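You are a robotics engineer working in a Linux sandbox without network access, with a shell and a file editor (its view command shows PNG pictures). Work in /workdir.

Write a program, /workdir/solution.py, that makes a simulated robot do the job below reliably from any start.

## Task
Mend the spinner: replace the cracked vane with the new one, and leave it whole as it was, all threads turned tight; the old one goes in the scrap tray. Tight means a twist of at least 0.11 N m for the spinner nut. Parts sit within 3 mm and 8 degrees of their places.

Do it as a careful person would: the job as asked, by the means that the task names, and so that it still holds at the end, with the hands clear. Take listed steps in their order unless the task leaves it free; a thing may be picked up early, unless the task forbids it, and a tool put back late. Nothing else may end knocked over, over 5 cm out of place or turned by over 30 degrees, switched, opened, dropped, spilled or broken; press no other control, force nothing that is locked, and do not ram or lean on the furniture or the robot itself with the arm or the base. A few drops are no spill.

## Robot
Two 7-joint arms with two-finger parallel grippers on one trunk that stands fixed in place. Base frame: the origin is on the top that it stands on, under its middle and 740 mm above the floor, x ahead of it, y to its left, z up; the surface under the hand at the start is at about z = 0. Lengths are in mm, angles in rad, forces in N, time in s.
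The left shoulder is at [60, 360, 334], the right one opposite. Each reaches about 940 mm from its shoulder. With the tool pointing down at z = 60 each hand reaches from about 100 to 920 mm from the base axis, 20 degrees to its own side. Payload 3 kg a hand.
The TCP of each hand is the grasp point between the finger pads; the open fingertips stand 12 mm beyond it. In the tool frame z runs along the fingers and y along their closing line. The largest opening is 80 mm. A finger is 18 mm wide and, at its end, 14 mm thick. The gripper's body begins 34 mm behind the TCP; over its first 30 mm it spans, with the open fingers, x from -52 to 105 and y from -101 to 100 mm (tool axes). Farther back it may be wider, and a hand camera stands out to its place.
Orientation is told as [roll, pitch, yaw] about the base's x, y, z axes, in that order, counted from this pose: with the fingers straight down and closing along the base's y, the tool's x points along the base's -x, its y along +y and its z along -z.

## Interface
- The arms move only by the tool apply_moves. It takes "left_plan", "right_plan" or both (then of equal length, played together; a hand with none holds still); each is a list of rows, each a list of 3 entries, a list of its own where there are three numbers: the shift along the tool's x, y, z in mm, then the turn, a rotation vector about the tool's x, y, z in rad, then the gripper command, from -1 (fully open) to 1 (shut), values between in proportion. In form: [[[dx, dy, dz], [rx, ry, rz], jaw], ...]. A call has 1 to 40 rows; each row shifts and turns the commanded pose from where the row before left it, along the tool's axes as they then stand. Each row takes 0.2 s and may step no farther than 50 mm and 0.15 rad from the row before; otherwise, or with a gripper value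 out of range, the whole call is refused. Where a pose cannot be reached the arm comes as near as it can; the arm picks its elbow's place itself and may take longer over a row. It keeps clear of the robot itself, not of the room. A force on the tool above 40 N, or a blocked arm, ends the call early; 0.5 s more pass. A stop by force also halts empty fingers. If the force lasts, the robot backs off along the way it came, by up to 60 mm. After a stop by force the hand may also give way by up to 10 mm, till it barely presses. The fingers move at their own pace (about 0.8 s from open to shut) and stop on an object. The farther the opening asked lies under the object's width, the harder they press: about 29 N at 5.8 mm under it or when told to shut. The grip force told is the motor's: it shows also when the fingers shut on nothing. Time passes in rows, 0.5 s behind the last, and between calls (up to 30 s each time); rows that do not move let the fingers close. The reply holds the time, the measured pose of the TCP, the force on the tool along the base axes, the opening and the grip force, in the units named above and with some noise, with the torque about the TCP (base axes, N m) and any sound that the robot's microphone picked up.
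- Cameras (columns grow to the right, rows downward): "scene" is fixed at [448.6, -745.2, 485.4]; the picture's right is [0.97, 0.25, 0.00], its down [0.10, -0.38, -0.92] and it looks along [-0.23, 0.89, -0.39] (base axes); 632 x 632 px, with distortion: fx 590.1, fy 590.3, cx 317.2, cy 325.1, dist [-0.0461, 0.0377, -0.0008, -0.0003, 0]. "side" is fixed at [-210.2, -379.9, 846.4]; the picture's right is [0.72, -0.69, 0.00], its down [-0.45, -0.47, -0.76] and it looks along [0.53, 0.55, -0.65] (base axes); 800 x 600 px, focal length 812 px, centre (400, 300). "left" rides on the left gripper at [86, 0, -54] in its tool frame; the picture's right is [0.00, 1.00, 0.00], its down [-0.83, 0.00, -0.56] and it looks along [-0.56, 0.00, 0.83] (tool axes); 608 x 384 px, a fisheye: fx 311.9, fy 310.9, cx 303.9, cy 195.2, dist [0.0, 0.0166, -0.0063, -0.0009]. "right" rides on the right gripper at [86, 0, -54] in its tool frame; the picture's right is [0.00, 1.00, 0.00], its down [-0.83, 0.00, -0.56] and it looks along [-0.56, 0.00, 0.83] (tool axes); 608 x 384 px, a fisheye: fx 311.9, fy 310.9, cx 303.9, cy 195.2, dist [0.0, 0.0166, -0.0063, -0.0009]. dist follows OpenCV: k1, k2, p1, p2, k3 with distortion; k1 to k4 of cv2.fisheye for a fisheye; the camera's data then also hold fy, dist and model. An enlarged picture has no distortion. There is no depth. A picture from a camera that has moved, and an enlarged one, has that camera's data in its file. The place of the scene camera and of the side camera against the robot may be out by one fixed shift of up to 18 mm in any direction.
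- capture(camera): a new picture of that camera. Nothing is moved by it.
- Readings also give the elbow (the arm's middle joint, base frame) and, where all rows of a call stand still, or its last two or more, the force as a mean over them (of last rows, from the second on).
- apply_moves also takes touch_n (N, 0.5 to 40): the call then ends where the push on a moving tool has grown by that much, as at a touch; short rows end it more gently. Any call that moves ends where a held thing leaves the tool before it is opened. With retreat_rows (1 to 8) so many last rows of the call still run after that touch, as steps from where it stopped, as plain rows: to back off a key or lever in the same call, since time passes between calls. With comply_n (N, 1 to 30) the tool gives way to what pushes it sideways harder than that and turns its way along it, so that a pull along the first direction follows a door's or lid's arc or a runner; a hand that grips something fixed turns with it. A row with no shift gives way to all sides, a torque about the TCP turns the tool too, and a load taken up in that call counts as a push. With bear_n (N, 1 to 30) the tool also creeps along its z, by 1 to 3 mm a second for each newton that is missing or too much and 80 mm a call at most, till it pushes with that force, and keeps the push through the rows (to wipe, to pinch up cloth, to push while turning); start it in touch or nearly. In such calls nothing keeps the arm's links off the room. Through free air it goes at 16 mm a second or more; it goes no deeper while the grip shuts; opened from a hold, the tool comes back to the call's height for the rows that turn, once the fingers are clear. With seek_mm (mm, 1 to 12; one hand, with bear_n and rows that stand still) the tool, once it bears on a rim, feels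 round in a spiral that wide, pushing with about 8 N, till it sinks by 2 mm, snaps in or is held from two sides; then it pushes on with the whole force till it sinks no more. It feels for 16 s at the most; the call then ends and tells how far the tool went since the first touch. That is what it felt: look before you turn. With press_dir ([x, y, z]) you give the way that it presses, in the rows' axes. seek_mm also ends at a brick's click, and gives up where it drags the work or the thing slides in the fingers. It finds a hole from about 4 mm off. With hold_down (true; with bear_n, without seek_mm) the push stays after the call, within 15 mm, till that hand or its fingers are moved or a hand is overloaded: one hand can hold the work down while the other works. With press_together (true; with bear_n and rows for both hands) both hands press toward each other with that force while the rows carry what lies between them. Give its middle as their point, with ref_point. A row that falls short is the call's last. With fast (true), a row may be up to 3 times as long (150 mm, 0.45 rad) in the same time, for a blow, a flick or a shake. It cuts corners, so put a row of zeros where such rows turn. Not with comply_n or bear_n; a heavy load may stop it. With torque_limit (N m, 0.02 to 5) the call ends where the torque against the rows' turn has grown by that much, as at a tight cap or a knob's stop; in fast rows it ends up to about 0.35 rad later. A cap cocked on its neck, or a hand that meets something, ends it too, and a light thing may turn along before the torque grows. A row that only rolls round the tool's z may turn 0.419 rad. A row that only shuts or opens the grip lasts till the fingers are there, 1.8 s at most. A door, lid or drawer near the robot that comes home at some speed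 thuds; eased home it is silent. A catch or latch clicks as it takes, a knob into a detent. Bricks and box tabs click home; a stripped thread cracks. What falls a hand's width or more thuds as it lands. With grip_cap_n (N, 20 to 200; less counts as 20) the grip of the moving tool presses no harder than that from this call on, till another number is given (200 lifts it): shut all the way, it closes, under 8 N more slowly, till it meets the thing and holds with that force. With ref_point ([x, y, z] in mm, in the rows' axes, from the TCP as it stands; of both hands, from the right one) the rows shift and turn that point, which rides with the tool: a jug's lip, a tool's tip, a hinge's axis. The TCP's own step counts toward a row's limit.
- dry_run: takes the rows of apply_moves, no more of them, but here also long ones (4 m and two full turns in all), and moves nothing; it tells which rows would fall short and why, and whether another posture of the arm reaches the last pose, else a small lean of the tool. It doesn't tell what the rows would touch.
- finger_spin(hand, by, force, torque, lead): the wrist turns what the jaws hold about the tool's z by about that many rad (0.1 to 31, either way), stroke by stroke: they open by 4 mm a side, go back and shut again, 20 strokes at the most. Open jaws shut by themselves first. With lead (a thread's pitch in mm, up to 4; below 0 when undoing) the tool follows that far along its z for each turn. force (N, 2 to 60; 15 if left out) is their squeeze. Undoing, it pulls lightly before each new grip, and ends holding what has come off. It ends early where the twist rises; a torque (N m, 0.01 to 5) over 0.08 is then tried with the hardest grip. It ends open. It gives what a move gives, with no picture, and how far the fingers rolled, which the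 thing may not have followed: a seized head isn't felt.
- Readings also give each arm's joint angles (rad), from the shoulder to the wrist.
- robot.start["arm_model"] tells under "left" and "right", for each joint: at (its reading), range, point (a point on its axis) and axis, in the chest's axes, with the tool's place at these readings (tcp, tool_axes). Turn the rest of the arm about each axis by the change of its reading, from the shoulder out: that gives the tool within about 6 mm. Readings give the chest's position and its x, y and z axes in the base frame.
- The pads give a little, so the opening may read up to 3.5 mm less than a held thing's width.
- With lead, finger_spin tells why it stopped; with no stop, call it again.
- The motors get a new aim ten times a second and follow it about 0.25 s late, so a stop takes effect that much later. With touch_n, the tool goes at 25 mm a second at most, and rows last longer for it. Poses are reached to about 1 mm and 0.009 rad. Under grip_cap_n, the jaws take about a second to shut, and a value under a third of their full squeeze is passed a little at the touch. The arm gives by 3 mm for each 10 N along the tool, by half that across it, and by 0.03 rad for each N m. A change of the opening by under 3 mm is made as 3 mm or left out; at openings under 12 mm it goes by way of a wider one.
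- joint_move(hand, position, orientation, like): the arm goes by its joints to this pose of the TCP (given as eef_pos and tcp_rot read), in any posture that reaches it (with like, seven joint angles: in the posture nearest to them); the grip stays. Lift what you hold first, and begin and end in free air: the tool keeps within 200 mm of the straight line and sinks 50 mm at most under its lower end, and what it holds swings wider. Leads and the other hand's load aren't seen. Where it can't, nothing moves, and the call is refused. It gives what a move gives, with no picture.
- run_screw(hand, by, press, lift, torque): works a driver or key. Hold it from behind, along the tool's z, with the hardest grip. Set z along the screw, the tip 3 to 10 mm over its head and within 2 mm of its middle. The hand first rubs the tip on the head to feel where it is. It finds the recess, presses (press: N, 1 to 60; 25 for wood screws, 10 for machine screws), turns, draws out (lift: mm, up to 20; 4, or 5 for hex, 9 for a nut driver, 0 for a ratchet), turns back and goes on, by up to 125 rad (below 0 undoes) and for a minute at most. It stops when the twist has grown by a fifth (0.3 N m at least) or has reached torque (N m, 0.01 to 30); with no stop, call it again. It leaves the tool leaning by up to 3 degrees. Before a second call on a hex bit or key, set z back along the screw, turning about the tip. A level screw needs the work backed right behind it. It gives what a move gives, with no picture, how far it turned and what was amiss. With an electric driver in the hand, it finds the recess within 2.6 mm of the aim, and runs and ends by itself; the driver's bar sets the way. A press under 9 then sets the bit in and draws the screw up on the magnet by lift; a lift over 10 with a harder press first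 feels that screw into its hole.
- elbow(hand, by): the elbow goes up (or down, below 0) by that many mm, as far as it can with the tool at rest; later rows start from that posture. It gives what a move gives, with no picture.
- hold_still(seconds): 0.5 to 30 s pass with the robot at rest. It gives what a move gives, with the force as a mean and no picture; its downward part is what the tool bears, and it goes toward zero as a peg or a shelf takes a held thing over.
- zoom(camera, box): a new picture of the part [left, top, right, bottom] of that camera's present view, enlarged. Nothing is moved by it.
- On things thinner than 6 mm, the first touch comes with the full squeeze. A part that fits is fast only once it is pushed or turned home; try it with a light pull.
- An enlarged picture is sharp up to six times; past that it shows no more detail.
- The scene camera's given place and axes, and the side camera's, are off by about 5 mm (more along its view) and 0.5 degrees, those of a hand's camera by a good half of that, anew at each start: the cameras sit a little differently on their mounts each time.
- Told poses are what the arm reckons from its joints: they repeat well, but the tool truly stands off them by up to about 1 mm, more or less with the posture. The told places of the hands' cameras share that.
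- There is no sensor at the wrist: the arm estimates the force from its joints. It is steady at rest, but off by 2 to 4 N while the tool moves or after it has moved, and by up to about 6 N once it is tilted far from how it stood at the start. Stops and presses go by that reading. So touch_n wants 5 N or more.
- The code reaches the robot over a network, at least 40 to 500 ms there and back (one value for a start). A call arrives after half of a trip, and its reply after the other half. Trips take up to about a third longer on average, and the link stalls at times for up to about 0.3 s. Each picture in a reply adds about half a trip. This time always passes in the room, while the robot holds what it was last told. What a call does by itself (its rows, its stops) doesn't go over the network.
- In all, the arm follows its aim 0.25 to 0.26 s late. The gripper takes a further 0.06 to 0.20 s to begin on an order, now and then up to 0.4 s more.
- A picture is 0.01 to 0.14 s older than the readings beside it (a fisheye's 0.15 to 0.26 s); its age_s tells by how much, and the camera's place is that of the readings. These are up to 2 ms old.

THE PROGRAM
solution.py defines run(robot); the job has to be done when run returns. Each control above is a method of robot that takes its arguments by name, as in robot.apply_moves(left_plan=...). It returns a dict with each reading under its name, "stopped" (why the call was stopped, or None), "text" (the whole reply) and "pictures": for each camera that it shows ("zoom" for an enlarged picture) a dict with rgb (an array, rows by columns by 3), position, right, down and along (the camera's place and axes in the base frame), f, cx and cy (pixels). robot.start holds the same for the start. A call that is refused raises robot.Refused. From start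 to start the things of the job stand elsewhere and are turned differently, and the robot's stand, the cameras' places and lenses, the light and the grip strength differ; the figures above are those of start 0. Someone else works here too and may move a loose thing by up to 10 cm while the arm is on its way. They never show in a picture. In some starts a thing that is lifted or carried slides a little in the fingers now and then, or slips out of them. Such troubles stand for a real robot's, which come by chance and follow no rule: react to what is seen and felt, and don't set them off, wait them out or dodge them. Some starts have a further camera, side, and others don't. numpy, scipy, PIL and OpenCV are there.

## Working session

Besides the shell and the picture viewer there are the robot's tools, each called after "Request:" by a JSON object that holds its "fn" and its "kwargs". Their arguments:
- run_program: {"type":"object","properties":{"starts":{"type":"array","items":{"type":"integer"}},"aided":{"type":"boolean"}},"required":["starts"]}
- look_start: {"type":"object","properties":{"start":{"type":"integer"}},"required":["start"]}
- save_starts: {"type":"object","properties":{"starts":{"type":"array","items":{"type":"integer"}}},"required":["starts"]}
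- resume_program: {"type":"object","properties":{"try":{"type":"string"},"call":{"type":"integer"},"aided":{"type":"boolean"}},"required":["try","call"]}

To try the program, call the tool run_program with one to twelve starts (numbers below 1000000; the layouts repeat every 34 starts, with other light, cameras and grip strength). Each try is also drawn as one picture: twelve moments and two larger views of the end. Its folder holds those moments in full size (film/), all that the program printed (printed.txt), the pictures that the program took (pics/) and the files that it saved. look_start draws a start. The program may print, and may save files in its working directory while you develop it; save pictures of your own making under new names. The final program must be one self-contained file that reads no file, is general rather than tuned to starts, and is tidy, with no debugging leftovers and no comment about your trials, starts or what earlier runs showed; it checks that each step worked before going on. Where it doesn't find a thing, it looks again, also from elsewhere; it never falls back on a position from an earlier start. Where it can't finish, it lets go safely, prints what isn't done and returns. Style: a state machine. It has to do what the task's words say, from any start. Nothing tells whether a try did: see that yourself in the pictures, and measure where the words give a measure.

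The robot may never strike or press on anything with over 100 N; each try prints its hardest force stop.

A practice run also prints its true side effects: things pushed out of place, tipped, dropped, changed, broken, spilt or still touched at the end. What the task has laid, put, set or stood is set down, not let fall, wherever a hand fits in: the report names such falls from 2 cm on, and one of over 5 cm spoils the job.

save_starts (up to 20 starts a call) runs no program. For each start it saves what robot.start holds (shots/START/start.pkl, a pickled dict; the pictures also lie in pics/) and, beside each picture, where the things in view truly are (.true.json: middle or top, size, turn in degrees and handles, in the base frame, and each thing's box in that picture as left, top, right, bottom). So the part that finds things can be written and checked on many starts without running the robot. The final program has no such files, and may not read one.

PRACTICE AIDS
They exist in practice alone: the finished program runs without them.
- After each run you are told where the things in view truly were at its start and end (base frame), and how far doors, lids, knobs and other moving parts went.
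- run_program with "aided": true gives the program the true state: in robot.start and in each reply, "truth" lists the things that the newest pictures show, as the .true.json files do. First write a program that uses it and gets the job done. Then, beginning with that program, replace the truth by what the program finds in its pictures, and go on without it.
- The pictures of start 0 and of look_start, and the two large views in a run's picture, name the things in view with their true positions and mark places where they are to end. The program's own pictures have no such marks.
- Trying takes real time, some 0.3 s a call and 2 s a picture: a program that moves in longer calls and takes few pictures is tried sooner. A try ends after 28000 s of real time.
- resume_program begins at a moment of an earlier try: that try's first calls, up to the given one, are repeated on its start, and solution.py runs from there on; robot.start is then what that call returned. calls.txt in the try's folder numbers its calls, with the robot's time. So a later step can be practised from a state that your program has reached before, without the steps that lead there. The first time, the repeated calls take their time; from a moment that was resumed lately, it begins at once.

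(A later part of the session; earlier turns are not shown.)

View /workdir/my/s1.png

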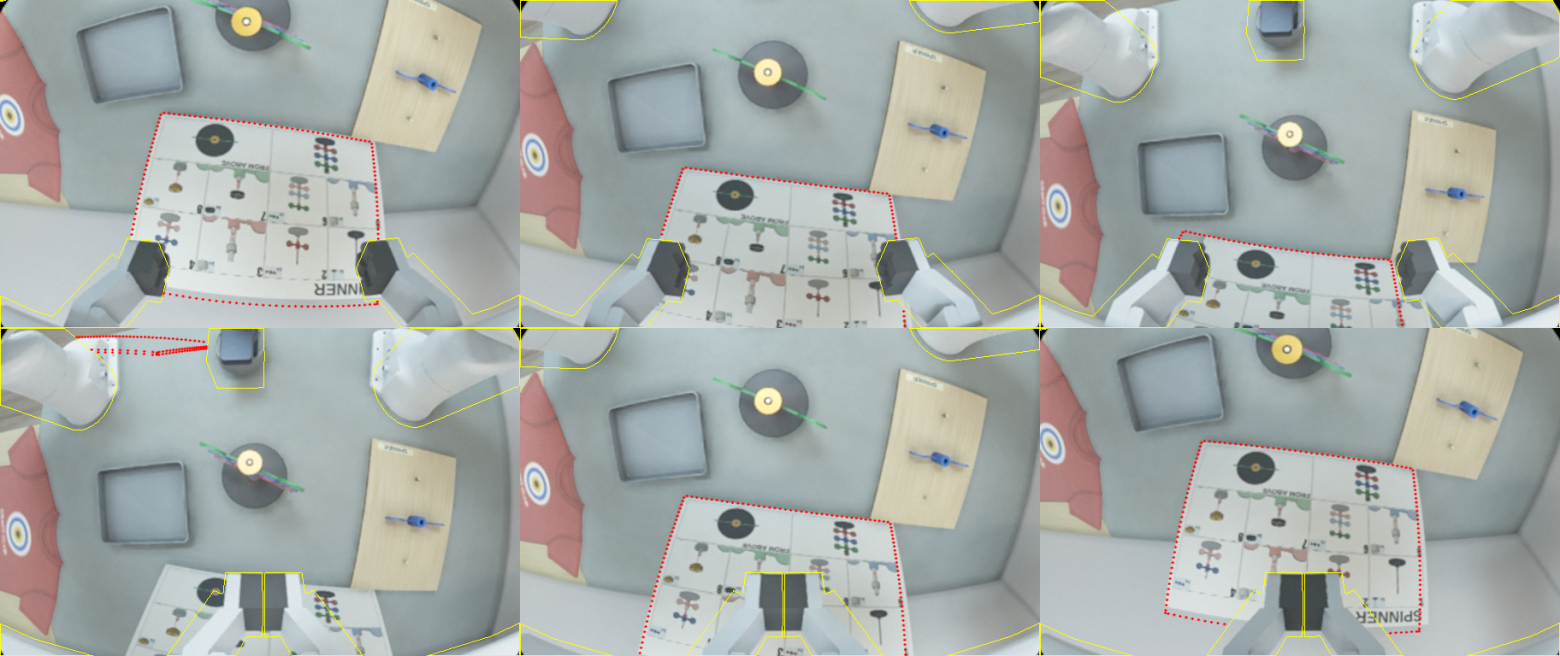

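```bash
cd /workdir && ls && wc -l src/* && cat src/a_geometry.py src/b_models.py
```

```text
__pycache__
a1.py
build.sh
data.py
dsheet.py
e1.py
e2.py
e3.py
e4.py
e5.py
kin.py
lg.py
lib0.py
mock.py
my
n1.py
n2.py
n3.py
nt.py
o1.txt
o2.txt
old
pics
runs
sheet.py
shots
slides.py
solution.py
src
start0
t1.py
t10.py
t11.py
t2.py
t3.py
t4.py
t5.py
t6.py
t7.py
t8.py
t9.py
vt.py
x1.py
  179 src/a_geometry.py
   53 src/b_models.py
  139 src/c_view.py
  226 src/d_scene.py
  246 src/e_hand.py
  352 src/f_job.py
   85 src/z_dev.py
 1280 total
"""Mend the spinner: swap its cracked vane for the new one and screw the nut tight again.

Lengths are in mm and angles in rad. A pose is a 4 x 4 matrix, and a hold is the pose of a part in
the tool's frame. A stance is how the tool stands: x, y, z, the heading toward which the hand leans,
and how far it leans. Things are found by laying their models over the pictures of the hand cameras.
"""
import copy

import cv2
import numpy as np
from numpy.linalg import inv, norm
from scipy.spatial.transform import Rotation

UP = np.array([0.0, 0.0, 1.0])
rad = np.radians


class Trouble(Exception):
    """A step did not go as it should."""


# ---------------------------------------------------------------- geometry

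def wrap(angle, period=2 * np.pi):
    return (angle + period / 2) % period - period / 2


def heading(yaw):
    return np.array([np.cos(yaw), np.sin(yaw), 0.0])


def frame(place=(0, 0, 0), axes=np.eye(3)):
    pose = np.eye(4)
    pose[:3, :3], pose[:3, 3] = axes, place
    return pose


def turned(turn, place=(0, 0, 0)):
    return frame(place, Rotation.from_rotvec(turn).as_matrix())


def yaw_of(pose):
    return np.arctan2(pose[1, 0], pose[0, 0])


def carry(pose, points):
    return np.asarray(points, float) @ pose[:3, :3].T + pose[:3, 3]


def tool_pose(stance, roll=0.0):
    axes = Rotation.from_euler("xyz", [roll, stance[4], stance[3]]).as_matrix()
    return frame(stance[:3], axes * [-1, 1, -1])


def at_height(stance, z):
    return np.r_[stance[:2], z, stance[3:]]


def lattice(spans, grain):
    """Points `grain` apart that fill the box which reaches that far along each axis."""
    counts = np.ceil(np.divide(spans, grain)).astype(int)
    return grain * (np.indices(2 * counts + 1).reshape(len(counts), -1).T - counts)


def shifts(spans, grain, axes=np.eye(3)):
    return [frame(shift) for shift in lattice(spans, grain) @ axes.T]


def turns(pivot, axis, degrees):
    return [turned(angle * axis, pivot) @ frame(-pivot) for angle in rad(degrees)]


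def spun(pose, degrees):
    """The pose turned about the vertical by each of these angles."""
    return [turn @ pose for turn in turns(pose[:3, 3], UP, degrees)]


def segment(start, end):
    """Points along a line, each with its direction."""
    way = np.subtract(end, start, dtype=float)
    count = int(np.ceil(2 * np.sqrt(norm(way))))
    shares = (np.arange(count)[:, None] + 0.5) / count
    return np.hstack([start + shares * way, np.tile(way / norm(way), (count, 1))])


def circle(radius, z):
    """Points round the z axis, each with its direction."""
    angles = np.linspace(0, 2 * np.pi, int(14 * np.sqrt(radius)), endpoint=False)
    cos, sin, zero = np.cos(angles), np.sin(angles), 0 * angles
    return np.stack([radius * cos, radius * sin, zero + z, -sin, cos, zero], 1)


class Tube:
    """A cylinder along z with bevelled ends and, if wanted, a countersunk bore."""

    def __init__(self, radius, bottom, top, bevel=0.0, bore=0.0, sink=0.0, pose=np.eye(4)):
        self.radius, self.bottom, self.top = radius, bottom, top
        self.bevel, self.bore, self.sink, self.pose = bevel, bore, sink, pose
        heights = np.linspace(bottom, top, 2 + int(top - bottom) // 40)
        self.skin = np.vstack([circle(radius, z)[:, :3] for z in heights])

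    def distance(self, points):
        r, z = np.hypot(points[..., 0], points[..., 1]), points[..., 2]
        ends, wall = np.maximum(self.bottom - z, z - self.top), r - self.radius
        gaps = [ends, wall, 0.707 * (ends + wall + self.bevel)]
        if self.bore:
            gaps += [self.bore - r, 0.707 * (ends + self.bore - r + self.sink)]
        return np.max(gaps, 0)

    def edges(self, eye):
        rims = {(self.radius, self.bevel), (self.radius - self.bevel, 0)}
        if self.bore:
            rims |= {(self.bore, self.sink), (self.bore + self.sink, 0)}
        lines = [circle(r, z) for r, depth in sorted(rims) for z in (self.bottom + depth, self.top - depth)]
        if norm(eye[:2]) > self.radius:
            spread = np.arccos(self.radius / norm(eye[:2]))
            for angle in np.arctan2(eye[1], eye[0]) + spread * np.array([-1, 1]):
                flank = self.radius * heading(angle)
                lines.append(segment(flank + self.bottom * UP, flank + self.top * UP))
        return np.vstack(lines)


class Box:
    def __init__(self, xs, ys, zs, pose=np.eye(4)):
        self.low, self.high = np.sort([xs, ys, zs]).T.astype(float)
        self.pose = pose
        corners = np.array([np.where(pick, self.high, self.low) for pick in np.ndindex(2, 2, 2)])
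        self.lines = np.vstack([segment(corners[i], corners[i + bit])
                                for i in range(8) for bit in (1, 2, 4) if not i & bit])
        self.skin = np.vstack([corners, self.lines[:, :3]])

    def distance(self, points):
        return np.maximum(self.low - points, points - self.high).max(-1)

    def edges(self, eye):
        return self.lines


class Shape:
    """A rigid group of tubes and boxes."""

    def __init__(self, *solids):
        self.solids = solids
        self.skin = np.vstack([carry(solid.pose, solid.skin) for solid in solids])

    def __add__(self, other):
        return Shape(*self.solids, *other.solids)

    def at(self, pose):
        solids = [copy.copy(solid) for solid in self.solids]
        for solid in solids:
            solid.pose = pose @ solid.pose
        return Shape(*solids)

    def distance(self, points):
        return np.min([solid.distance(carry(inv(solid.pose), points)) for solid in self.solids], 0)

    def gap(self, other):
        return min(self.distance(other.skin).min(), other.distance(self.skin).min())

    def outline(self, eye):
        """Points and directions of the edges that can be seen from the eye."""
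        lines = [(solid.pose, solid.edges(carry(inv(solid.pose), eye))) for solid in self.solids]
        points = np.vstack([carry(pose, line[:, :3]) for pose, line in lines])
        tangents = np.vstack([line[:, 3:] @ pose[:3, :3].T for pose, line in lines])
        rays = (eye - points) / norm(eye - points, axis=1)[:, None]
        steps = np.r_[0.3, 0.6, 1.0, 1.5, 2:20, 20:70:2]
        shown = self.distance(points + steps[:, None, None] * rays).min(0) > -0.04
        return points[shown], tangents[shown]


class Sketch:
    """Straight edges that are always in sight."""

    def __init__(self, ends):
        self.lines = np.vstack([segment(start, end) for start, end in ends])

    def outline(self, eye):
        return self.lines[:, :3], self.lines[:, 3:]


# ---------------------------------------------------------------- models

SIDES = (-1, 1)
TIP_HEIGHT = 217.0
NUT_SEAT, NUT_FREE = 201.0, 206.5  # the nut's underside when it is home, and when it has left the thread
LEAD = 1.0
SAFE_HEIGHT = 290.0  # up here the tool and what it holds pass over everything

VANE = Shape(Tube(10.75, 0, 40, 0.3, 5, 1),
             *[Box((10.5 * side, 34 * side), (-1.5, 1.5), (15.5, 24.5)) for side in SIDES],
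             *[Tube(19, -1.6, 1.6, pose=turned((np.pi / 2, 0, 0), (52 * side, 0, 20))) for side in SIDES])
HUB_TOP = Shape(Tube(10.75, 36, 40, 0.3, 5, 1))
SPACER = Shape(Tube(8.75, 0, 14, 0.3, 5, 1))
WASHER = Shape(Tube(13.75, 0, 9, 0.4, 5, 1))
NUT = Shape(Tube(12.8, 5, 14, 0.4, 3.35, 0.8), Tube(7, 0, 5, 0, 3.35))
FOOT = Shape(Tube(60, 0, 12))
TIP = Shape(Tube(4.25, 190, 201, 1), Tube(3, 199, TIP_HEIGHT, 1.1))
TIP_FACE = Shape(Tube(1.9, TIP_HEIGHT - 0.1, TIP_HEIGHT))
MAST = Shape(Tube(14, 0, TIP_HEIGHT), Box((-71, 71), (-3, 3), (0, 190)))
BOARD = Shape(Box((-150, 150), (-110, 110), (0, 9)))
PEGS = Shape(*[Tube(4, 9, 23, pose=frame((x, 0, 0))) for x in (-85, 0, 85)])
TRAY = Shape(*[Box((-95, 95), (72 * side, 75 * side), (0, 30)) for side in SIDES],
             *[Box((92 * side, 95 * side), (-75, 75), (0, 30)) for side in SIDES])
TRAY_FLOOR = Shape(Box((-92, 92), (-72, 72), (0, 4)))
SLOPE = turned((0, rad(-57), 0))
LEAFLET = Shape(Box((0, 315), (-210, 210), (-3, 0), SLOPE))
LEAFLET_HEM = Shape(Box((0, 40), (-210, 210), (-3, 0), SLOPE))
LEAFLET_STAND = Shape(Box((-8, 320), (-218, 218), (-200, 8), SLOPE))
TRUNK = Shape(Box((-80, 80), (-45, 45), (0, 115)), Box((-120, 10), (-30, 30), (0, 260)),
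              *[Tube(85, 0, 260, pose=frame((60, 360 * side, 0))) for side in SIDES])
WALLS = Shape(Box((690, 790), (-600, 600), (0, 600)), Box((0, 700), (555, 655), (0, 600)))
HAND_BODY = Shape(Box((-52, 0), (-17, 17), (-80, -40)), Box((78, 108), (-16, 16), (-80, -46)), Tube(55, -270, -90))
PAD_EDGES = Sketch(np.array(edge) * (1, side, 1) for side in SIDES for edge in (
    [(9.3, 42, 9.05), (9.3, 47, 9.05)], [(9.3, 48.4, 5.65), (9.3, 48.4, -4.35)],
    [(7.3, 47.6, -5.35), (-8.3, 47.6, -5.35)], [(-9.1, 46.5, -5.35), (-9.1, 41, -5.35)]))

# Weights for the logarithms of red, green and blue that make a thing stand out from the bench.
BLUE, GREEN, RED = (-2, 0, 2), (-1.2, 2.4, -1.2), (2, -1, -1)
BRASS, BLACK, WHITE = (1, 0.6, -1.6), (-0.5, -0.5, -0.5), (0, 0, 3.5)
WOOD, PAPER, SHADE = (2, 1, -3), (1.3, 1.3, 1.3), (-1, -1, -1)


def gripper(opening):
    """The fingers at that opening and the palm, in the tool's frame."""
    solids = [Box((-22, 22), (y, y + 34), (-64, -34)) for y in range(-102, 100, 34)]
    for side in SIDES:
        pad = side * opening / 2
        link = turned((rad(24) * side, 0, 0), (0, pad + 7.5 * side, -7))
        solids += [Box((-9.3, 9.3), (pad + 0.5 * side, pad + 14 * side), (-7.5, 9.5)),
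                   Box((-10, 10), (-side, 12 * side), (-36, 3), link)]
    return Shape(*solids)
```

```bash
cd /workdir && cat src/c_view.py src/d_scene.py
```

```text
# ---------------------------------------------------------------- pictures

def camera_pose(pic):
    return frame(pic["position"], np.transpose([pic["right"], pic["down"], pic["along"]]))


class View:
    """A fisheye or an enlarged picture, with a mask of the pixels that may show what is looked for."""

    def __init__(self, pic):
        self.pic, self.eye = pic, pic["position"]
        self.log = np.log(pic["rgb"].astype(np.float32) + 12)
        self.clear = np.ones(self.log.shape[:2], np.float32)

    def pixels(self, points):
        pic, rays = self.pic, points - self.eye
        x, y, z = rays @ pic["right"], rays @ pic["down"], rays @ pic["along"]
        if pic.get("model") == "fisheye":
            r = np.hypot(x, y) + 1e-9
            angle = np.minimum(np.arctan2(r, z), 1.6)
            scale = angle * np.polyval([*pic["dist"][::-1], 1.0], angle ** 2) / r
        else:
            scale = 1 / np.maximum(z, 1e-3)
        return np.stack([pic["cx"] + pic["f"] * x * scale, pic["cy"] + pic.get("fy", pic["f"]) * y * scale], -1)

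    def scale(self, points):
        """Pixels for each millimetre there."""
        return self.pic["f"] / np.median(norm(points - self.eye, axis=-1))

    @staticmethod
    def sample(image, pixels):
        pixels = pixels.astype(np.float32)
        return cv2.remap(image, pixels[..., 0], pixels[..., 1], cv2.INTER_LINEAR)

    def silhouette(self, shape, pose):
        mask = np.zeros(self.clear.shape, np.uint8)
        for solid in shape.solids:
            points = carry(pose @ solid.pose, solid.skin)
            points = points[(points - self.eye) @ self.pic["along"] > 0.1 * norm(points - self.eye, axis=1)]
            if len(points):
                cv2.fillConvexPoly(mask, cv2.convexHull(np.int32(8 * self.pixels(points))), 1, shift=3)
        return mask

    def hide(self, shape, pose=np.eye(4)):
        self.clear[self.silhouette(shape, pose) > 0] = 0

    def overhead(self, centre, size, grain):
        """The picture as it falls on the level plane through `centre`, `grain` mm to a pixel."""
        steps = grain * np.arange(-size, size + 1)
        xs, ys = np.meshgrid(steps, -steps)
        pixels = self.pixels(centre + np.dstack([xs, ys, 0 * xs]))
        smooth = cv2.GaussianBlur(self.pic["rgb"], (0, 0), max(0.3, 0.4 * grain * self.scale(centre)))
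        x, y, z = (self.eye - centre) / grain
        top = View(dict(rgb=self.sample(smooth, pixels), position=self.eye, f=z, cx=size + x, cy=size - y,
                        right=heading(0), down=heading(-np.pi / 2), along=-UP))
        top.clear = np.float32(self.sample(self.clear, pixels) > 0.99)
        return top

    def evidence(self, hue, window):
        """1 where a pixel stands out from its surroundings by that hue, -1 where not, 0 where hidden."""
        level = self.log @ np.float32(hue)
        level -= np.median(level[self.clear > 0]) if self.clear.any() else 0
        coded = np.uint8(np.clip(128 + 40 * level * self.clear, 0, 255))
        around = (cv2.medianBlur(coded, min(window | 1, 255)).astype(np.float32) - 128) / 40
        return np.clip(2 * (level - around) - 1, -1, 1) * self.clear

    def search(self, shape, hue, poses, span, grain, count=1):
        """Shift poses, which stand at one place, by up to `span` to where silhouette and colour fit best.

        Gives the best few as pairs of a score (up to 1) and a pose."""
        middle = poses[0][:3, 3] + UP * min(shape.skin[:, 2].mean(), 20)
        extent = norm(shape.skin, axis=1).max()
        reach, play = int(1.6 * extent / grain) + 4, int(span / grain)
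        top = self.overhead(middle, reach + play, grain)
        evidence = top.evidence(hue, 4 * reach)
        margin = cv2.getStructuringElement(cv2.MORPH_ELLIPSE, (2 * int(max(0.15 * extent, 4) / grain) + 3,) * 2)
        scores, window = [], slice(play, play + 2 * reach + 1)
        for pose in poses:
            inside = top.silhouette(shape, pose)[window, window]
            around = cv2.dilate(inside, margin) - inside
            template = np.float32(inside / max(inside.sum(), 1) - around / max(around.sum(), 1)) / 2
            scores.append(cv2.matchTemplate(evidence, template, cv2.TM_CCORR))
        best, which, found = np.max(scores, 0), np.argmax(scores, 0), []
        for _ in range(count):
            row, column = np.unravel_index(best.argmax(), best.shape)
            shift = grain * np.array([column - play, play - row, 0])
            found.append((best[row, column], frame(shift) @ poses[which[row, column]]))
            cv2.circle(best, (int(column), int(row)), reach // 2, -1, -1)
        return found

    def outline(self, shape, pose):
        """The edges of a shape that this picture can show, and the directions across them in it."""
        points, tangents = shape.outline(carry(inv(pose), self.eye))
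        pixels = self.pixels(carry(pose, points))
        along = self.pixels(carry(pose, points + 0.1 * tangents)) - pixels
        shown = self.sample(self.clear, pixels[None])[0] > 0.99
        return points[shown], (along[:, ::-1] * [1, -1] / (norm(along, axis=1)[:, None] + 1e-9))[shown]

    def jumps(self, pixels, normals, blur):
        """How much the colour changes across these pixels."""
        image = cv2.GaussianBlur(self.log, (0, 0), blur)
        ahead, behind = self.sample(image, pixels + blur * normals), self.sample(image, pixels - blur * normals)
        return np.sqrt(((ahead - behind) ** 2).mean(-1)) * (np.minimum(ahead, behind).min(-1) > 2.4)

    def best_of(self, shape, pose, moves, grain, faint=0.1):
        """The pose after that one of the moves, about `grain` apart, which lays its outline best on edges."""
        local, normals = self.outline(shape, pose)
        if len(local) < 10:
            return pose
        points = carry(pose, local)
        pixels = self.pixels(np.array([carry(move, points) for move in moves]))
        jumps = self.jumps(pixels, normals, max(0.7, 0.5 * grain * self.scale(points)))
        return moves[np.argmax((jumps / (jumps + faint)).mean(1))] @ pose

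    def refine(self, shape, pose, slack, reaches=(1.0, 0.7, 0.5, 0.4, 0.3, 0.25), faint=0.1):
        """Draw a pose on till its outline lies on edges, which are sought within ever shorter reaches.

        `slack` tells how far it is expected to shift and to turn, along and about its own axes.
        Gives the pose and the share of its outline that lies on an edge."""
        slack, moved, offsets = np.array(slack, float), np.zeros(6), np.linspace(-1.5, 1.5, 31)
        for reach in reaches:
            local, normals = self.outline(shape, pose)
            if len(local) < 10:
                return pose, 0.0
            pixels = self.pixels(carry(pose, local))
            width = max(reach * self.scale(carry(pose, local)), 1.0)
            jumps = self.jumps(pixels + width * offsets[:, None, None] * normals, normals, max(0.7, width / 4))
            peaks = (jumps >= np.roll(jumps, 1, 0)) & (jumps >= np.roll(jumps, -1, 0)) & (jumps > faint / 3)
            votes = peaks * jumps / (jumps + faint) * np.exp(-offsets[:, None] ** 2)
            misses, weights = width * offsets[votes.argmax(0)], votes.max(0) ** 2
            nudged = [carry(pose @ turned(way[3:], way[:3]), local) for way in np.diag(0.01 * slack)]
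            slopes = ((self.pixels(np.array(nudged)) - pixels) * normals).sum(-1) / 0.01
            weighted = slopes * weights / (0.7 * width) ** 2
            step = np.linalg.solve(weighted @ slopes.T + np.eye(6), weighted @ misses - moved)
            moved += step
            pose = pose @ turned(slack[3:] * step[3:], slack[:3] * step[:3])
        return pose, np.mean(weights > 0.1)


# ---------------------------------------------------------------- the things on the bench

BENCH_MIDDLE = np.array([330.0, 40.0, 0.0])
BENCH_TILES = [np.array([x, y, 0.0]) for y in (40, 340, -260) for x in (240, 480)]


class Thing:
    """Something to be found by its shape and hue; it may be turned by `sweep` degrees either way."""

    def __init__(self, name, shape, hue, least, grain=2, sweep=0, mark=None):
        self.name, self.shape, self.hue, self.mark = name, shape, hue, mark or shape
        self.least, self.grain, self.sweep = least, grain, sweep
        self.pose = frame(BENCH_MIDDLE)
        self.score = 0.0  # how well it was seen, 0 while it is missing
        self.looks = 0  # how many looks have been spent on finding it

    @property
    def place(self):
        return self.pose[:3, 3]

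    def angles(self, sweep, step):
        return np.arange(-sweep, sweep + 0.1, step) if self.sweep else [0]

    def match(self, view, centre, span):
        """The best pose for it within `span` of the centre, and its score, which is 0 if too poor."""
        poses = spun(frame(centre, self.pose[:3, :3]), self.angles(self.sweep, 6))
        found = [view.search(self.mark, self.hue, spun(pose, self.angles(6, 1.5)), 20, self.grain / 2)[0]
                 for _, pose in view.search(self.mark, self.hue, poses, span, self.grain, 3)]
        score, pose = max(found, key=lambda pair: pair[0])
        slack = (5, 5, 0, 0, 0, 0.05 if self.sweep else 0)
        pose, share = view.refine(self.shape, pose, slack, self.grain * np.array([2, 1.25, 1, 0.75]))
        return pose, score * share if score * share > self.least else 0.0


class Part(Thing):
    """A part that goes on the rod at the height `seat`, gripped `grip` above its underside at that tilt."""

    def __init__(self, name, shape, hue, seat, grip, tilt):
        self.bladed = shape is VANE
        super().__init__(name, shape, hue, 0.15, sweep=90 if self.bladed else 0)
        self.seat, self.grip, self.tilt = seat, grip, rad(tilt)
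        self.hub = shape.solids[0]
        self.width, self.height = 2 * self.hub.radius, self.hub.top
        self.opening = self.width + 14
        self.zoom = 80 if self.bladed else 28
        self.pose = turned(-np.pi / 2 * UP, BENCH_MIDDLE)
        self.settled = True  # false while it is in doubt whether it sits right on the rod

    def locate(self, view, pose):
        """Its exact pose within 12 mm of that one, or None."""
        score, pose = view.search(self.shape, self.hue, spun(pose, self.angles(10, 2)), 12, 0.5)[0]
        pose = view.best_of(self.shape, pose, shifts((2, 2, 0), 0.3), 0.3)
        pose, share = view.refine(self.shape, pose, (1, 1, 0, 0, 0, 0.03 * self.bladed))
        return pose if score > 0.2 and share > 0.35 else None

    def holds(self, on_rod):
        """The ways to hold it, each with a cost. Loose, it can also be taken from straight above."""
        ways = [(self.tilt, self.grip, 0)]
        if self.tilt and not on_rod:
            ways.append((0, max(13.4, self.height - 2), 6))
        for tilt, grip, cost in ways:
            for yaw in rad(np.arange(0, 360, 10)):
                skew = wrap(yaw - np.pi / 2, np.pi) * self.bladed
                if abs(skew) < rad(55):
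                    place = grip * UP + 2.8 * np.sin(tilt) * heading(yaw)
                    yield inv(tool_pose([*place, yaw, tilt])), cost + (skew / 0.7) ** 2


class Scene:
    """What is known about the things and how far the job has come."""

    def __init__(self):
        self.leaflet = Thing("leaflet", LEAFLET, PAPER, 0.2, grain=4, sweep=18, mark=LEAFLET_HEM)
        self.board = Thing("vane board", BOARD, WOOD, 0.2, grain=4, sweep=90)
        self.tray = Thing("scrap tray", TRAY, SHADE, 0.15, grain=3, sweep=90)
        self.foot = Thing("spinner", FOOT, BLACK, 0.15, grain=4)
        self.red = Part("red vane", VANE, RED, 42, 41, 45)
        self.cracked = Part("cracked vane", VANE, BLUE, 96, 41, 45)
        self.new = Part("new vane", VANE, BLUE, 96, 41, 45)
        self.spacer = Part("spacer", SPACER, WHITE, 136, 16.5, 45)
        self.green = Part("green vane", VANE, GREEN, 150, 41, 45)
        self.washer = Part("washer", WASHER, BLACK, 190, 13.4, 0)
        self.nut = Part("nut", NUT, BRASS, NUT_SEAT, 13.4, 0)
        self.order = [self.red, self.new, self.spacer, self.green, self.washer, self.nut]
        self.stack = [self.cracked if part is self.new else part for part in self.order]
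        self.loose = [self.new]
        for part in self.stack:
            part.pose[2, 3] = part.seat
        self.scrapped = self.tight = False

    # -- progress

    def missing(self):
        return next((thing for thing in (self.foot, self.board, self.tray, *self.loose) if not thing.score), None)

    def next_part(self):
        """The part to be moved next, or None if all are where they belong."""
        if any(part is not wanted or not part.settled for part, wanted in zip(self.stack, self.order)):
            return self.stack[-1]
        if not self.scrapped:
            return self.cracked
        return self.order[len(self.stack)] if len(self.stack) < len(self.order) else None

    def undone(self):
        tasks = [] if self.scrapped else ["the cracked vane is not in the scrap tray"]
        tasks += [f"the {part.name} is not in its place" for part in self.order
                  if part not in self.stack or not part.settled]
        return tasks + ([] if self.tight else ["the nut is not tight"])

    def take(self, part):
        (self.stack if part in self.stack else self.loose).remove(part)

    def put_on_rod(self, part, settled):
        part.pose = self.seat(part)
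        part.settled = settled
        self.stack.append(part)

    def put_down(self, part, pose, seen):
        part.pose = turned(yaw_of(pose) * UP, self.on_ground(pose[:3, 3]))
        part.score = float(seen)
        self.loose.append(part)

    # -- places

    def over_rod(self, place):
        return norm((place - self.foot.place)[:2]) < 20

    def seat(self, part):
        """The pose in which a part comes to rest when it is let go on the rod."""
        return self.foot.pose @ frame(UP * (NUT_FREE if part is self.nut else part.seat))

    def place_spinner(self, place, yaw):
        self.foot.pose = turned(yaw * UP, place * (1, 1, 0))
        for part in self.stack:
            part.pose = self.foot.pose @ frame(part.place[2] * UP)

    def ground(self, points):
        """The height of what lies under these points: the bench, the board, the tray's floor or the foot."""
        low = points * (1, 1, 0) + UP
        decks = BOARD.at(self.board.pose), TRAY_FLOOR.at(self.tray.pose), FOOT.at(self.foot.pose)
        return np.max([deck.skin[:, 2].max() * (deck.distance(low) < 0) for deck in decks], 0)

    def on_ground(self, place):
        return np.r_[place[:2], self.ground(place)]

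    def in_tray(self, place):
        return np.all(np.abs(carry(inv(self.tray.pose), place)[:2]) < (70, 50))

    def goals(self, part):
        """The poses in which a part may end."""
        if part is self.cracked:
            return spun(frame(4 * UP) @ self.tray.pose, np.r_[-50:51:10, 130:231:10])
        return spun(self.seat(part), (0, 180) if part.bladed else np.arange(0, 360, 10))

    def obstacles(self, part, at_rod=False):
        shape = TRUNK + WALLS + PEGS.at(self.board.pose) + TRAY.at(self.tray.pose)
        if self.leaflet.score:
            shape += LEAFLET_STAND.at(self.leaflet.pose)
        if not at_rod:
            shape += MAST.at(self.foot.pose)
        return sum((other.shape.at(other.pose) for other in self.loose if other is not part), shape)

    def free_spots(self, part, side):
        """Level places with room round them on that side of the bench, each with a cost."""
        obstacles = self.obstacles(part)
        for spot in lattice((160, 60, 0), 20) + (400, 330 * side, 0):
            spot = self.on_ground(spot)
            room = obstacles.distance(spot + 15 * UP)
            if room > 30 and np.ptp(self.ground(spot + lattice((25, 25, 0), 25))) == 0 and not self.in_tray(spot):
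                yield spot, 4 * max(0, 1 - room / 100) ** 2

    # -- seeing

    def masked(self, view, thing):
        """The view without what could be mistaken for that thing."""
        view = copy.copy(view)
        view.clear = view.clear.copy()
        view.hide(TRUNK)
        others = [self.leaflet, *self.loose] + [self.foot] * (thing.hue in (BLACK, SHADE))
        for other in others:
            if other.score and other is not thing:
                view.hide(other.shape, other.pose)
        if self.foot.score and thing is not self.foot:
            for other in self.stack:
                view.hide(other.shape, other.pose)
        return view

    def seek(self, thing, view, centre, span):
        """Look for a thing within `span` of the centre, and book it if it shows better than before."""
        level = self.on_ground if isinstance(thing, Part) else lambda place: place * (1, 1, 0)
        pose, score = thing.match(self.masked(view, thing), level(centre), span)
        if score > thing.score:
            thing.pose, thing.score = frame(level(pose[:3, 3]), pose[:3, :3]), score
            if thing is self.foot:
                self.place_spinner(thing.place, yaw_of(self.red.pose))
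                self.align_spinner(view)

    def top_vane(self):
        return [part for part in self.stack if part.bladed and part.settled][-1]

    def align_spinner(self, view):
        """Book the spinner's place and heading from its topmost vane; tells whether that was seen."""
        vane = self.top_vane()
        pose = vane.locate(view, vane.match(view, vane.place, 16)[0])
        if pose is not None:
            self.place_spinner(pose[:3, 3], yaw_of(pose))
        return pose is not None

    def find_tip(self, view, from_above):
        """Book the rod's exact place from its tip; tells whether that was seen."""
        pose, top = self.foot.pose, self.stack[-1]
        if from_above:
            pose = view.best_of(TIP_FACE, pose, shifts((3.5, 3.5, 0), 0.25), 0.25, 0.4)
            pose, share = view.refine(TIP_FACE, pose, (1, 1, 0, 0, 0, 0), (0.3, 0.25, 0.2), 0.3)
        else:
            shape = TIP + Shape(top.hub).at(frame(top.place[2] * UP))
            pose = view.best_of(shape, pose, shifts((5, 5, 0), 0.3), 0.3)
            pose, share = view.refine(shape, pose, (1, 1, 0, 0, 0, 0), (0.5, 0.4, 0.3, 0.25))
            if top is not self.nut:
                pose = view.best_of(TIP, pose, shifts((1.2, 1.2, 0), 0.15), 0.2)
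                pose, _ = view.refine(TIP, pose, (1, 1, 0, 0, 0, 0), (0.3, 0.25, 0.2))
        if share > 0.4:
            self.place_spinner(pose[:3, 3], yaw_of(pose))
        return share > 0.4
```

```bash
cd /workdir && cat src/e_hand.py
```

```text
# ---------------------------------------------------------------- arms and hands

class Arm:
    """One arm: keeps track of its commanded pose and turns stances into rows."""

    def __init__(self, robot, name):
        self.robot, self.name = robot, name
        self.side = 1 if name == "left" else -1
        self.shoulder = np.array([60.0, 360.0 * self.side, 334.0])
        self.jaw = -1.0
        self.shunned = []  # stances at which something went wrong
        self.adopt(robot.start)

    def read(self, key):
        return np.array(self.reply[f"{self.name}_{key}"], float)

    @property
    def tool(self):
        roll, tilt, yaw = self.read("tcp_rot")
        return tool_pose([*self.read("eef_pos"), yaw, tilt], roll)

    def adopt(self, reply):
        """Take the measured pose as the commanded one, as the robot does after a stop."""
        self.reply = reply
        self.aim = self.tool
        _, self.tilt, yaw = self.read("tcp_rot")
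        guess = self.bearing(self.read("eef_pos")) + self.side * self.read("joint angles")[6]
        self.yaw = guess + wrap(yaw - guess)

    @property
    def stance(self):
        return np.r_[self.aim[:3, 3], self.yaw, self.tilt]

    def bearing(self, place):
        return np.arctan2(place[1] - self.shoulder[1], place[0] - self.shoulder[0])

    def mid_yaw(self, place):
        """The yaw at which the wrist is in the middle of its range."""
        return self.bearing(place) - self.side * np.pi / 4

    def stance_for(self, pose, hold):
        """The stance that brings a part, held so, to that pose."""
        axes = (pose @ inv(hold))[:3, :3]
        yaw, tilt = np.arctan2(-axes[0, 1], axes[1, 1]), np.arctan2(axes[2, 0], -axes[2, 2])
        place = pose[:3, 3] - carry(tool_pose([0, 0, 0, yaw, tilt]), hold[:3, 3])
        return np.r_[place, self.mid_yaw(place) + wrap(yaw - self.mid_yaw(place)), tilt]

    def strain(self, stance):
        """How awkward a stance is for this arm."""
        reach = norm(carry(tool_pose(stance), -207 * UP) - self.shoulder)
        swing = self.side * (stance[3] - self.bearing(stance))
        mishaps = sum(norm((stance - other)[:3]) < 30 and abs(stance[3] - other[3]) < 0.3 for other in self.shunned)
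        return (((reach - 500) / 130) ** 2 + ((stance[3] - self.mid_yaw(stance)) / 2) ** 4
                + (np.sin(stance[4]) * (swing - 0.35) / 0.6) ** 2 + 2 * mishaps)

    def row(self, shift=(0, 0, 0), turn=(0, 0, 0)):
        """One row, rounded as the robot rounds it, and booked."""
        shift, turn = np.round(shift, 1), np.round(turn, 3)
        self.aim = self.aim @ turned(turn, shift)
        return [shift.tolist(), turn.tolist(), self.jaw]

    def rows_to(self, stance, step=40.0, swing=0.125):
        gap = stance - self.stance
        count = int(np.ceil(max(norm(gap[:3]) / step, norm(gap[3:]) / swing) - 0.004))
        rows = []
        for between in np.linspace(self.stance, stance, count + 1)[1:]:
            move = inv(self.aim) @ tool_pose(between)
            turn = Rotation.from_matrix(move[:3, :3]).as_rotvec()
            rows.append(self.row(move[:3, 3], turn / max(1, norm(turn) / (1.16 * swing))))
        self.yaw, self.tilt = stance[3:]
        return rows

    def rows_over(self, stance, step=40.0, swing=0.125):
        """Rows that rise, cross over and sink to the stance; a short way is crossed lower down."""
        start = self.stance
        short = norm((stance - start)[:2]) < 40 and norm((stance - start)[3:]) < 0.3
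        height = max(start[2], stance[2]) if short else SAFE_HEIGHT
        corners = [at_height(end, max(end[2], height)) for end in (start, stance)]
        return [row for corner in (*corners, stance) for row in self.rows_to(corner, step, swing)]

    def rows_turning(self, angle, lead=0.0, step=0.418):
        """Rows that turn the upright tool about the vertical and follow a thread of that lead."""
        count = int(np.ceil(abs(angle) / step))
        heights = self.aim[2, 3] + np.linspace(0, lead * angle / (2 * np.pi), count + 1)[1:]
        self.yaw += round(angle / count, 3) * count
        return [self.row((0, 0, self.aim[2, 3] - z), (0, 0, -angle / count)) for z in heights]

    def rows_gripping(self, opening):
        self.jaw = float(np.clip(1 - opening / 40, -1, 1))
        return [self.row()]

    def reaches(self, stances):
        ghost = copy.copy(self)
        rows = [row for stance in stances for row in ghost.rows_over(stance, 200, 0.6)] or [ghost.row()]
        return "every row is in reach" in self.robot.dry_run(**{self.name + "_plan": rows})["text"]

    def play(self, rows, **options):
        """Run rows; tells why they were stopped, if they were."""
        for first in range(0, len(rows), 40):
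            self.reply = self.robot.apply_moves(**{self.name + "_plan": rows[first:first + 40]}, **options)
            if self.reply["stopped"]:
                self.adopt(self.reply)
                return self.reply["stopped"]
        return None

    def move(self, rows, **options):
        """Run rows through free air and check that they have arrived. Tells by how much they missed."""
        stopped = self.play(rows, **options)
        error = inv(self.aim) @ self.tool
        shift, turn = error[:3, 3], Rotation.from_matrix(error[:3, :3]).as_rotvec()
        if stopped or norm(shift) > 6 or norm(turn) > 0.05:
            self.adopt(self.reply)
            raise Trouble(stopped or f"the {self.name} arm fell short")
        self.aim = self.aim @ turned(turn / 2, shift / 2)
        return norm(shift)

    def travel(self, stance):
        self.move(self.rows_over(stance))

    def settle(self, stance):
        """Go a short way to a stance as exactly as the arm can."""
        for _ in range(3):
            if self.move(self.rows_to(stance, 15)) < 0.6:
                break

    def rise(self, height):
        self.move(self.rows_to(at_height(self.stance, max(height, self.stance[2])), 25))

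    def rest(self):
        self.travel(np.array([400, 400 * self.side, 400, 0, rad(30)]))


class Hand(Arm):
    """An arm with its camera and the part that it carries."""

    def __init__(self, robot, name):
        super().__init__(robot, name)
        self.lens = View(robot.start["pictures"][name])
        self.mount = inv(self.tool) @ camera_pose(self.lens.pic)
        self.offset = np.zeros(3)  # from the camera's told place to its true one, in its own frame
        self.calibrated = False
        self.part = self.hold = None

    def calibrate(self):
        """Find the camera's true place on the hand from where it sees the wide open finger pads."""
        view = View(self.robot.capture(camera=self.name)["pictures"][self.name])
        tool = self.tool_in(view)
        pads = view.best_of(PAD_EDGES, tool, shifts((12, 9, 12), 1, tool[:3, :3]), 1, 0.5)
        pads, share = view.refine(PAD_EDGES, pads, (3, 3, 3, 0, 0, 0), (1, 0.6, 0.4), 0.4)
        self.calibrated = share > 0.65
        if self.calibrated:
            self.offset = (tool - pads)[:3, 3] @ camera_pose(view.pic)[:3, :3]
            self.mount = self.mount @ frame(self.offset)

    def tool_in(self, view):
        return camera_pose(view.pic) @ inv(self.mount)

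    def picture(self, centre=None, half=0):
        """The camera's whole view, or enlarged the part of it that reaches `half` mm round the centre."""
        if centre is None:
            pic = self.robot.capture(camera=self.name)["pictures"][self.name]
        else:
            local = carry(inv(self.tool @ self.mount), centre)
            pixel = self.lens.pixels(carry(camera_pose(self.lens.pic), local))
            size = max(50, self.lens.pic["f"] * np.arctan(half / norm(local)))
            box = np.clip([pixel - size, pixel + size], 0, self.lens.clear.shape[::-1]).astype(int)
            pic = self.robot.zoom(camera=self.name, box=box.ravel().tolist())["pictures"]["zoom"]
        view = View(dict(pic, position=carry(camera_pose(pic), self.offset)))
        view.hide(gripper(self.read("opening")), self.tool_in(view))
        return view

    def look(self, centre=None, half=0):
        """A picture of what lies beyond the hand and its load."""
        view = self.picture(centre, half)
        if self.part:
            view.hide(self.part.shape, self.tool_in(view) @ self.hold)
        return view

    def look_at(self, part):
        """Find a loose part's exact pose; tells how far it is from where it was booked."""
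        pose = part.locate(self.look(carry(part.pose, part.height * UP), part.zoom), part.pose)
        if pose is None:
            part.score = 0.0
            return np.inf
        miss, part.pose = norm(pose[:3, 3] - part.place), pose
        return miss

    def inspect(self):
        """Measure how the load lies in the fingers; tells whether it was seen well."""
        part = self.part
        view = self.picture(carry(self.load, part.height * UP), part.zoom)
        tool = self.tool_in(view)
        slides = shifts((7, 0, 7), 0.4, tool[:3, :3])
        pose = view.best_of(HUB_TOP if part.bladed else part.shape, tool @ self.hold, slides, 0.4)
        if part.bladed:
            top = carry(pose, part.height * UP)
            pitches, spins = turns(top, tool[:3, 1], np.r_[-15:16:1.5]), turns(top, pose[:3, 2], np.r_[-15:16])
            pose = view.best_of(part.shape, pose, [pitch @ spin for pitch in pitches for spin in spins], 0.6)
        pose, share = view.refine(part.shape, pose, (2, 2, 2, 0.05, 0.05, 0.05 * part.bladed))
        if share > 0.5:
            self.hold = inv(tool) @ pose
        return share > 0.5

    @property
    def load(self):
        """The pose of the part in the fingers."""
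        return self.tool @ self.hold

    def feels(self, part):
        return -3.5 < self.read("opening") - part.width < 1.5

    def play(self, rows, **options):
        stopped = super().play(rows, **options)
        if self.part and not self.feels(self.part):
            raise Trouble(f"the {self.part.name} slipped out of the fingers")
        return stopped

    def lower(self, pose, step, touch):
        """Lower the load to a pose till it is felt to bear; tells how far above it that was."""
        stance = self.stance_for(pose, self.hold)
        self.play(self.rows_to(at_height(stance, stance[2] - 1.5), step), touch_n=touch)
        return (self.load - pose)[2, 3]

    def let_go(self, part):
        self.part = None
        self.play(self.rows_gripping(part.opening))

    def viewpoint(self, stance, rod):
        """The stance near that one from which the rod's tip is seen best."""
        if stance[4] < rad(20):
            return np.r_[rod[:2], 255, stance[3:]]
        eye = carry(tool_pose([0, 0, 0, *stance[3:]]), self.mount[:3, 3])
        return np.r_[(rod - eye + 7 * heading(stance[3]))[:2], 273, stance[3:]]


class Option:
    """One way to have a part at a pose: the hand, its hold, and the stances there and at the best goal."""

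    def __init__(self, hand, hold, pose, cost=0.0, goals=()):
        self.hand, self.hold, self.pose = hand, hold, pose
        self.stances = [hand.stance_for(pose, hold)]
        if goals:
            self.stances.append(min((hand.stance_for(goal, hold) for goal in goals), key=hand.strain))
        self.cost = cost + sum(map(hand.strain, self.stances))
```

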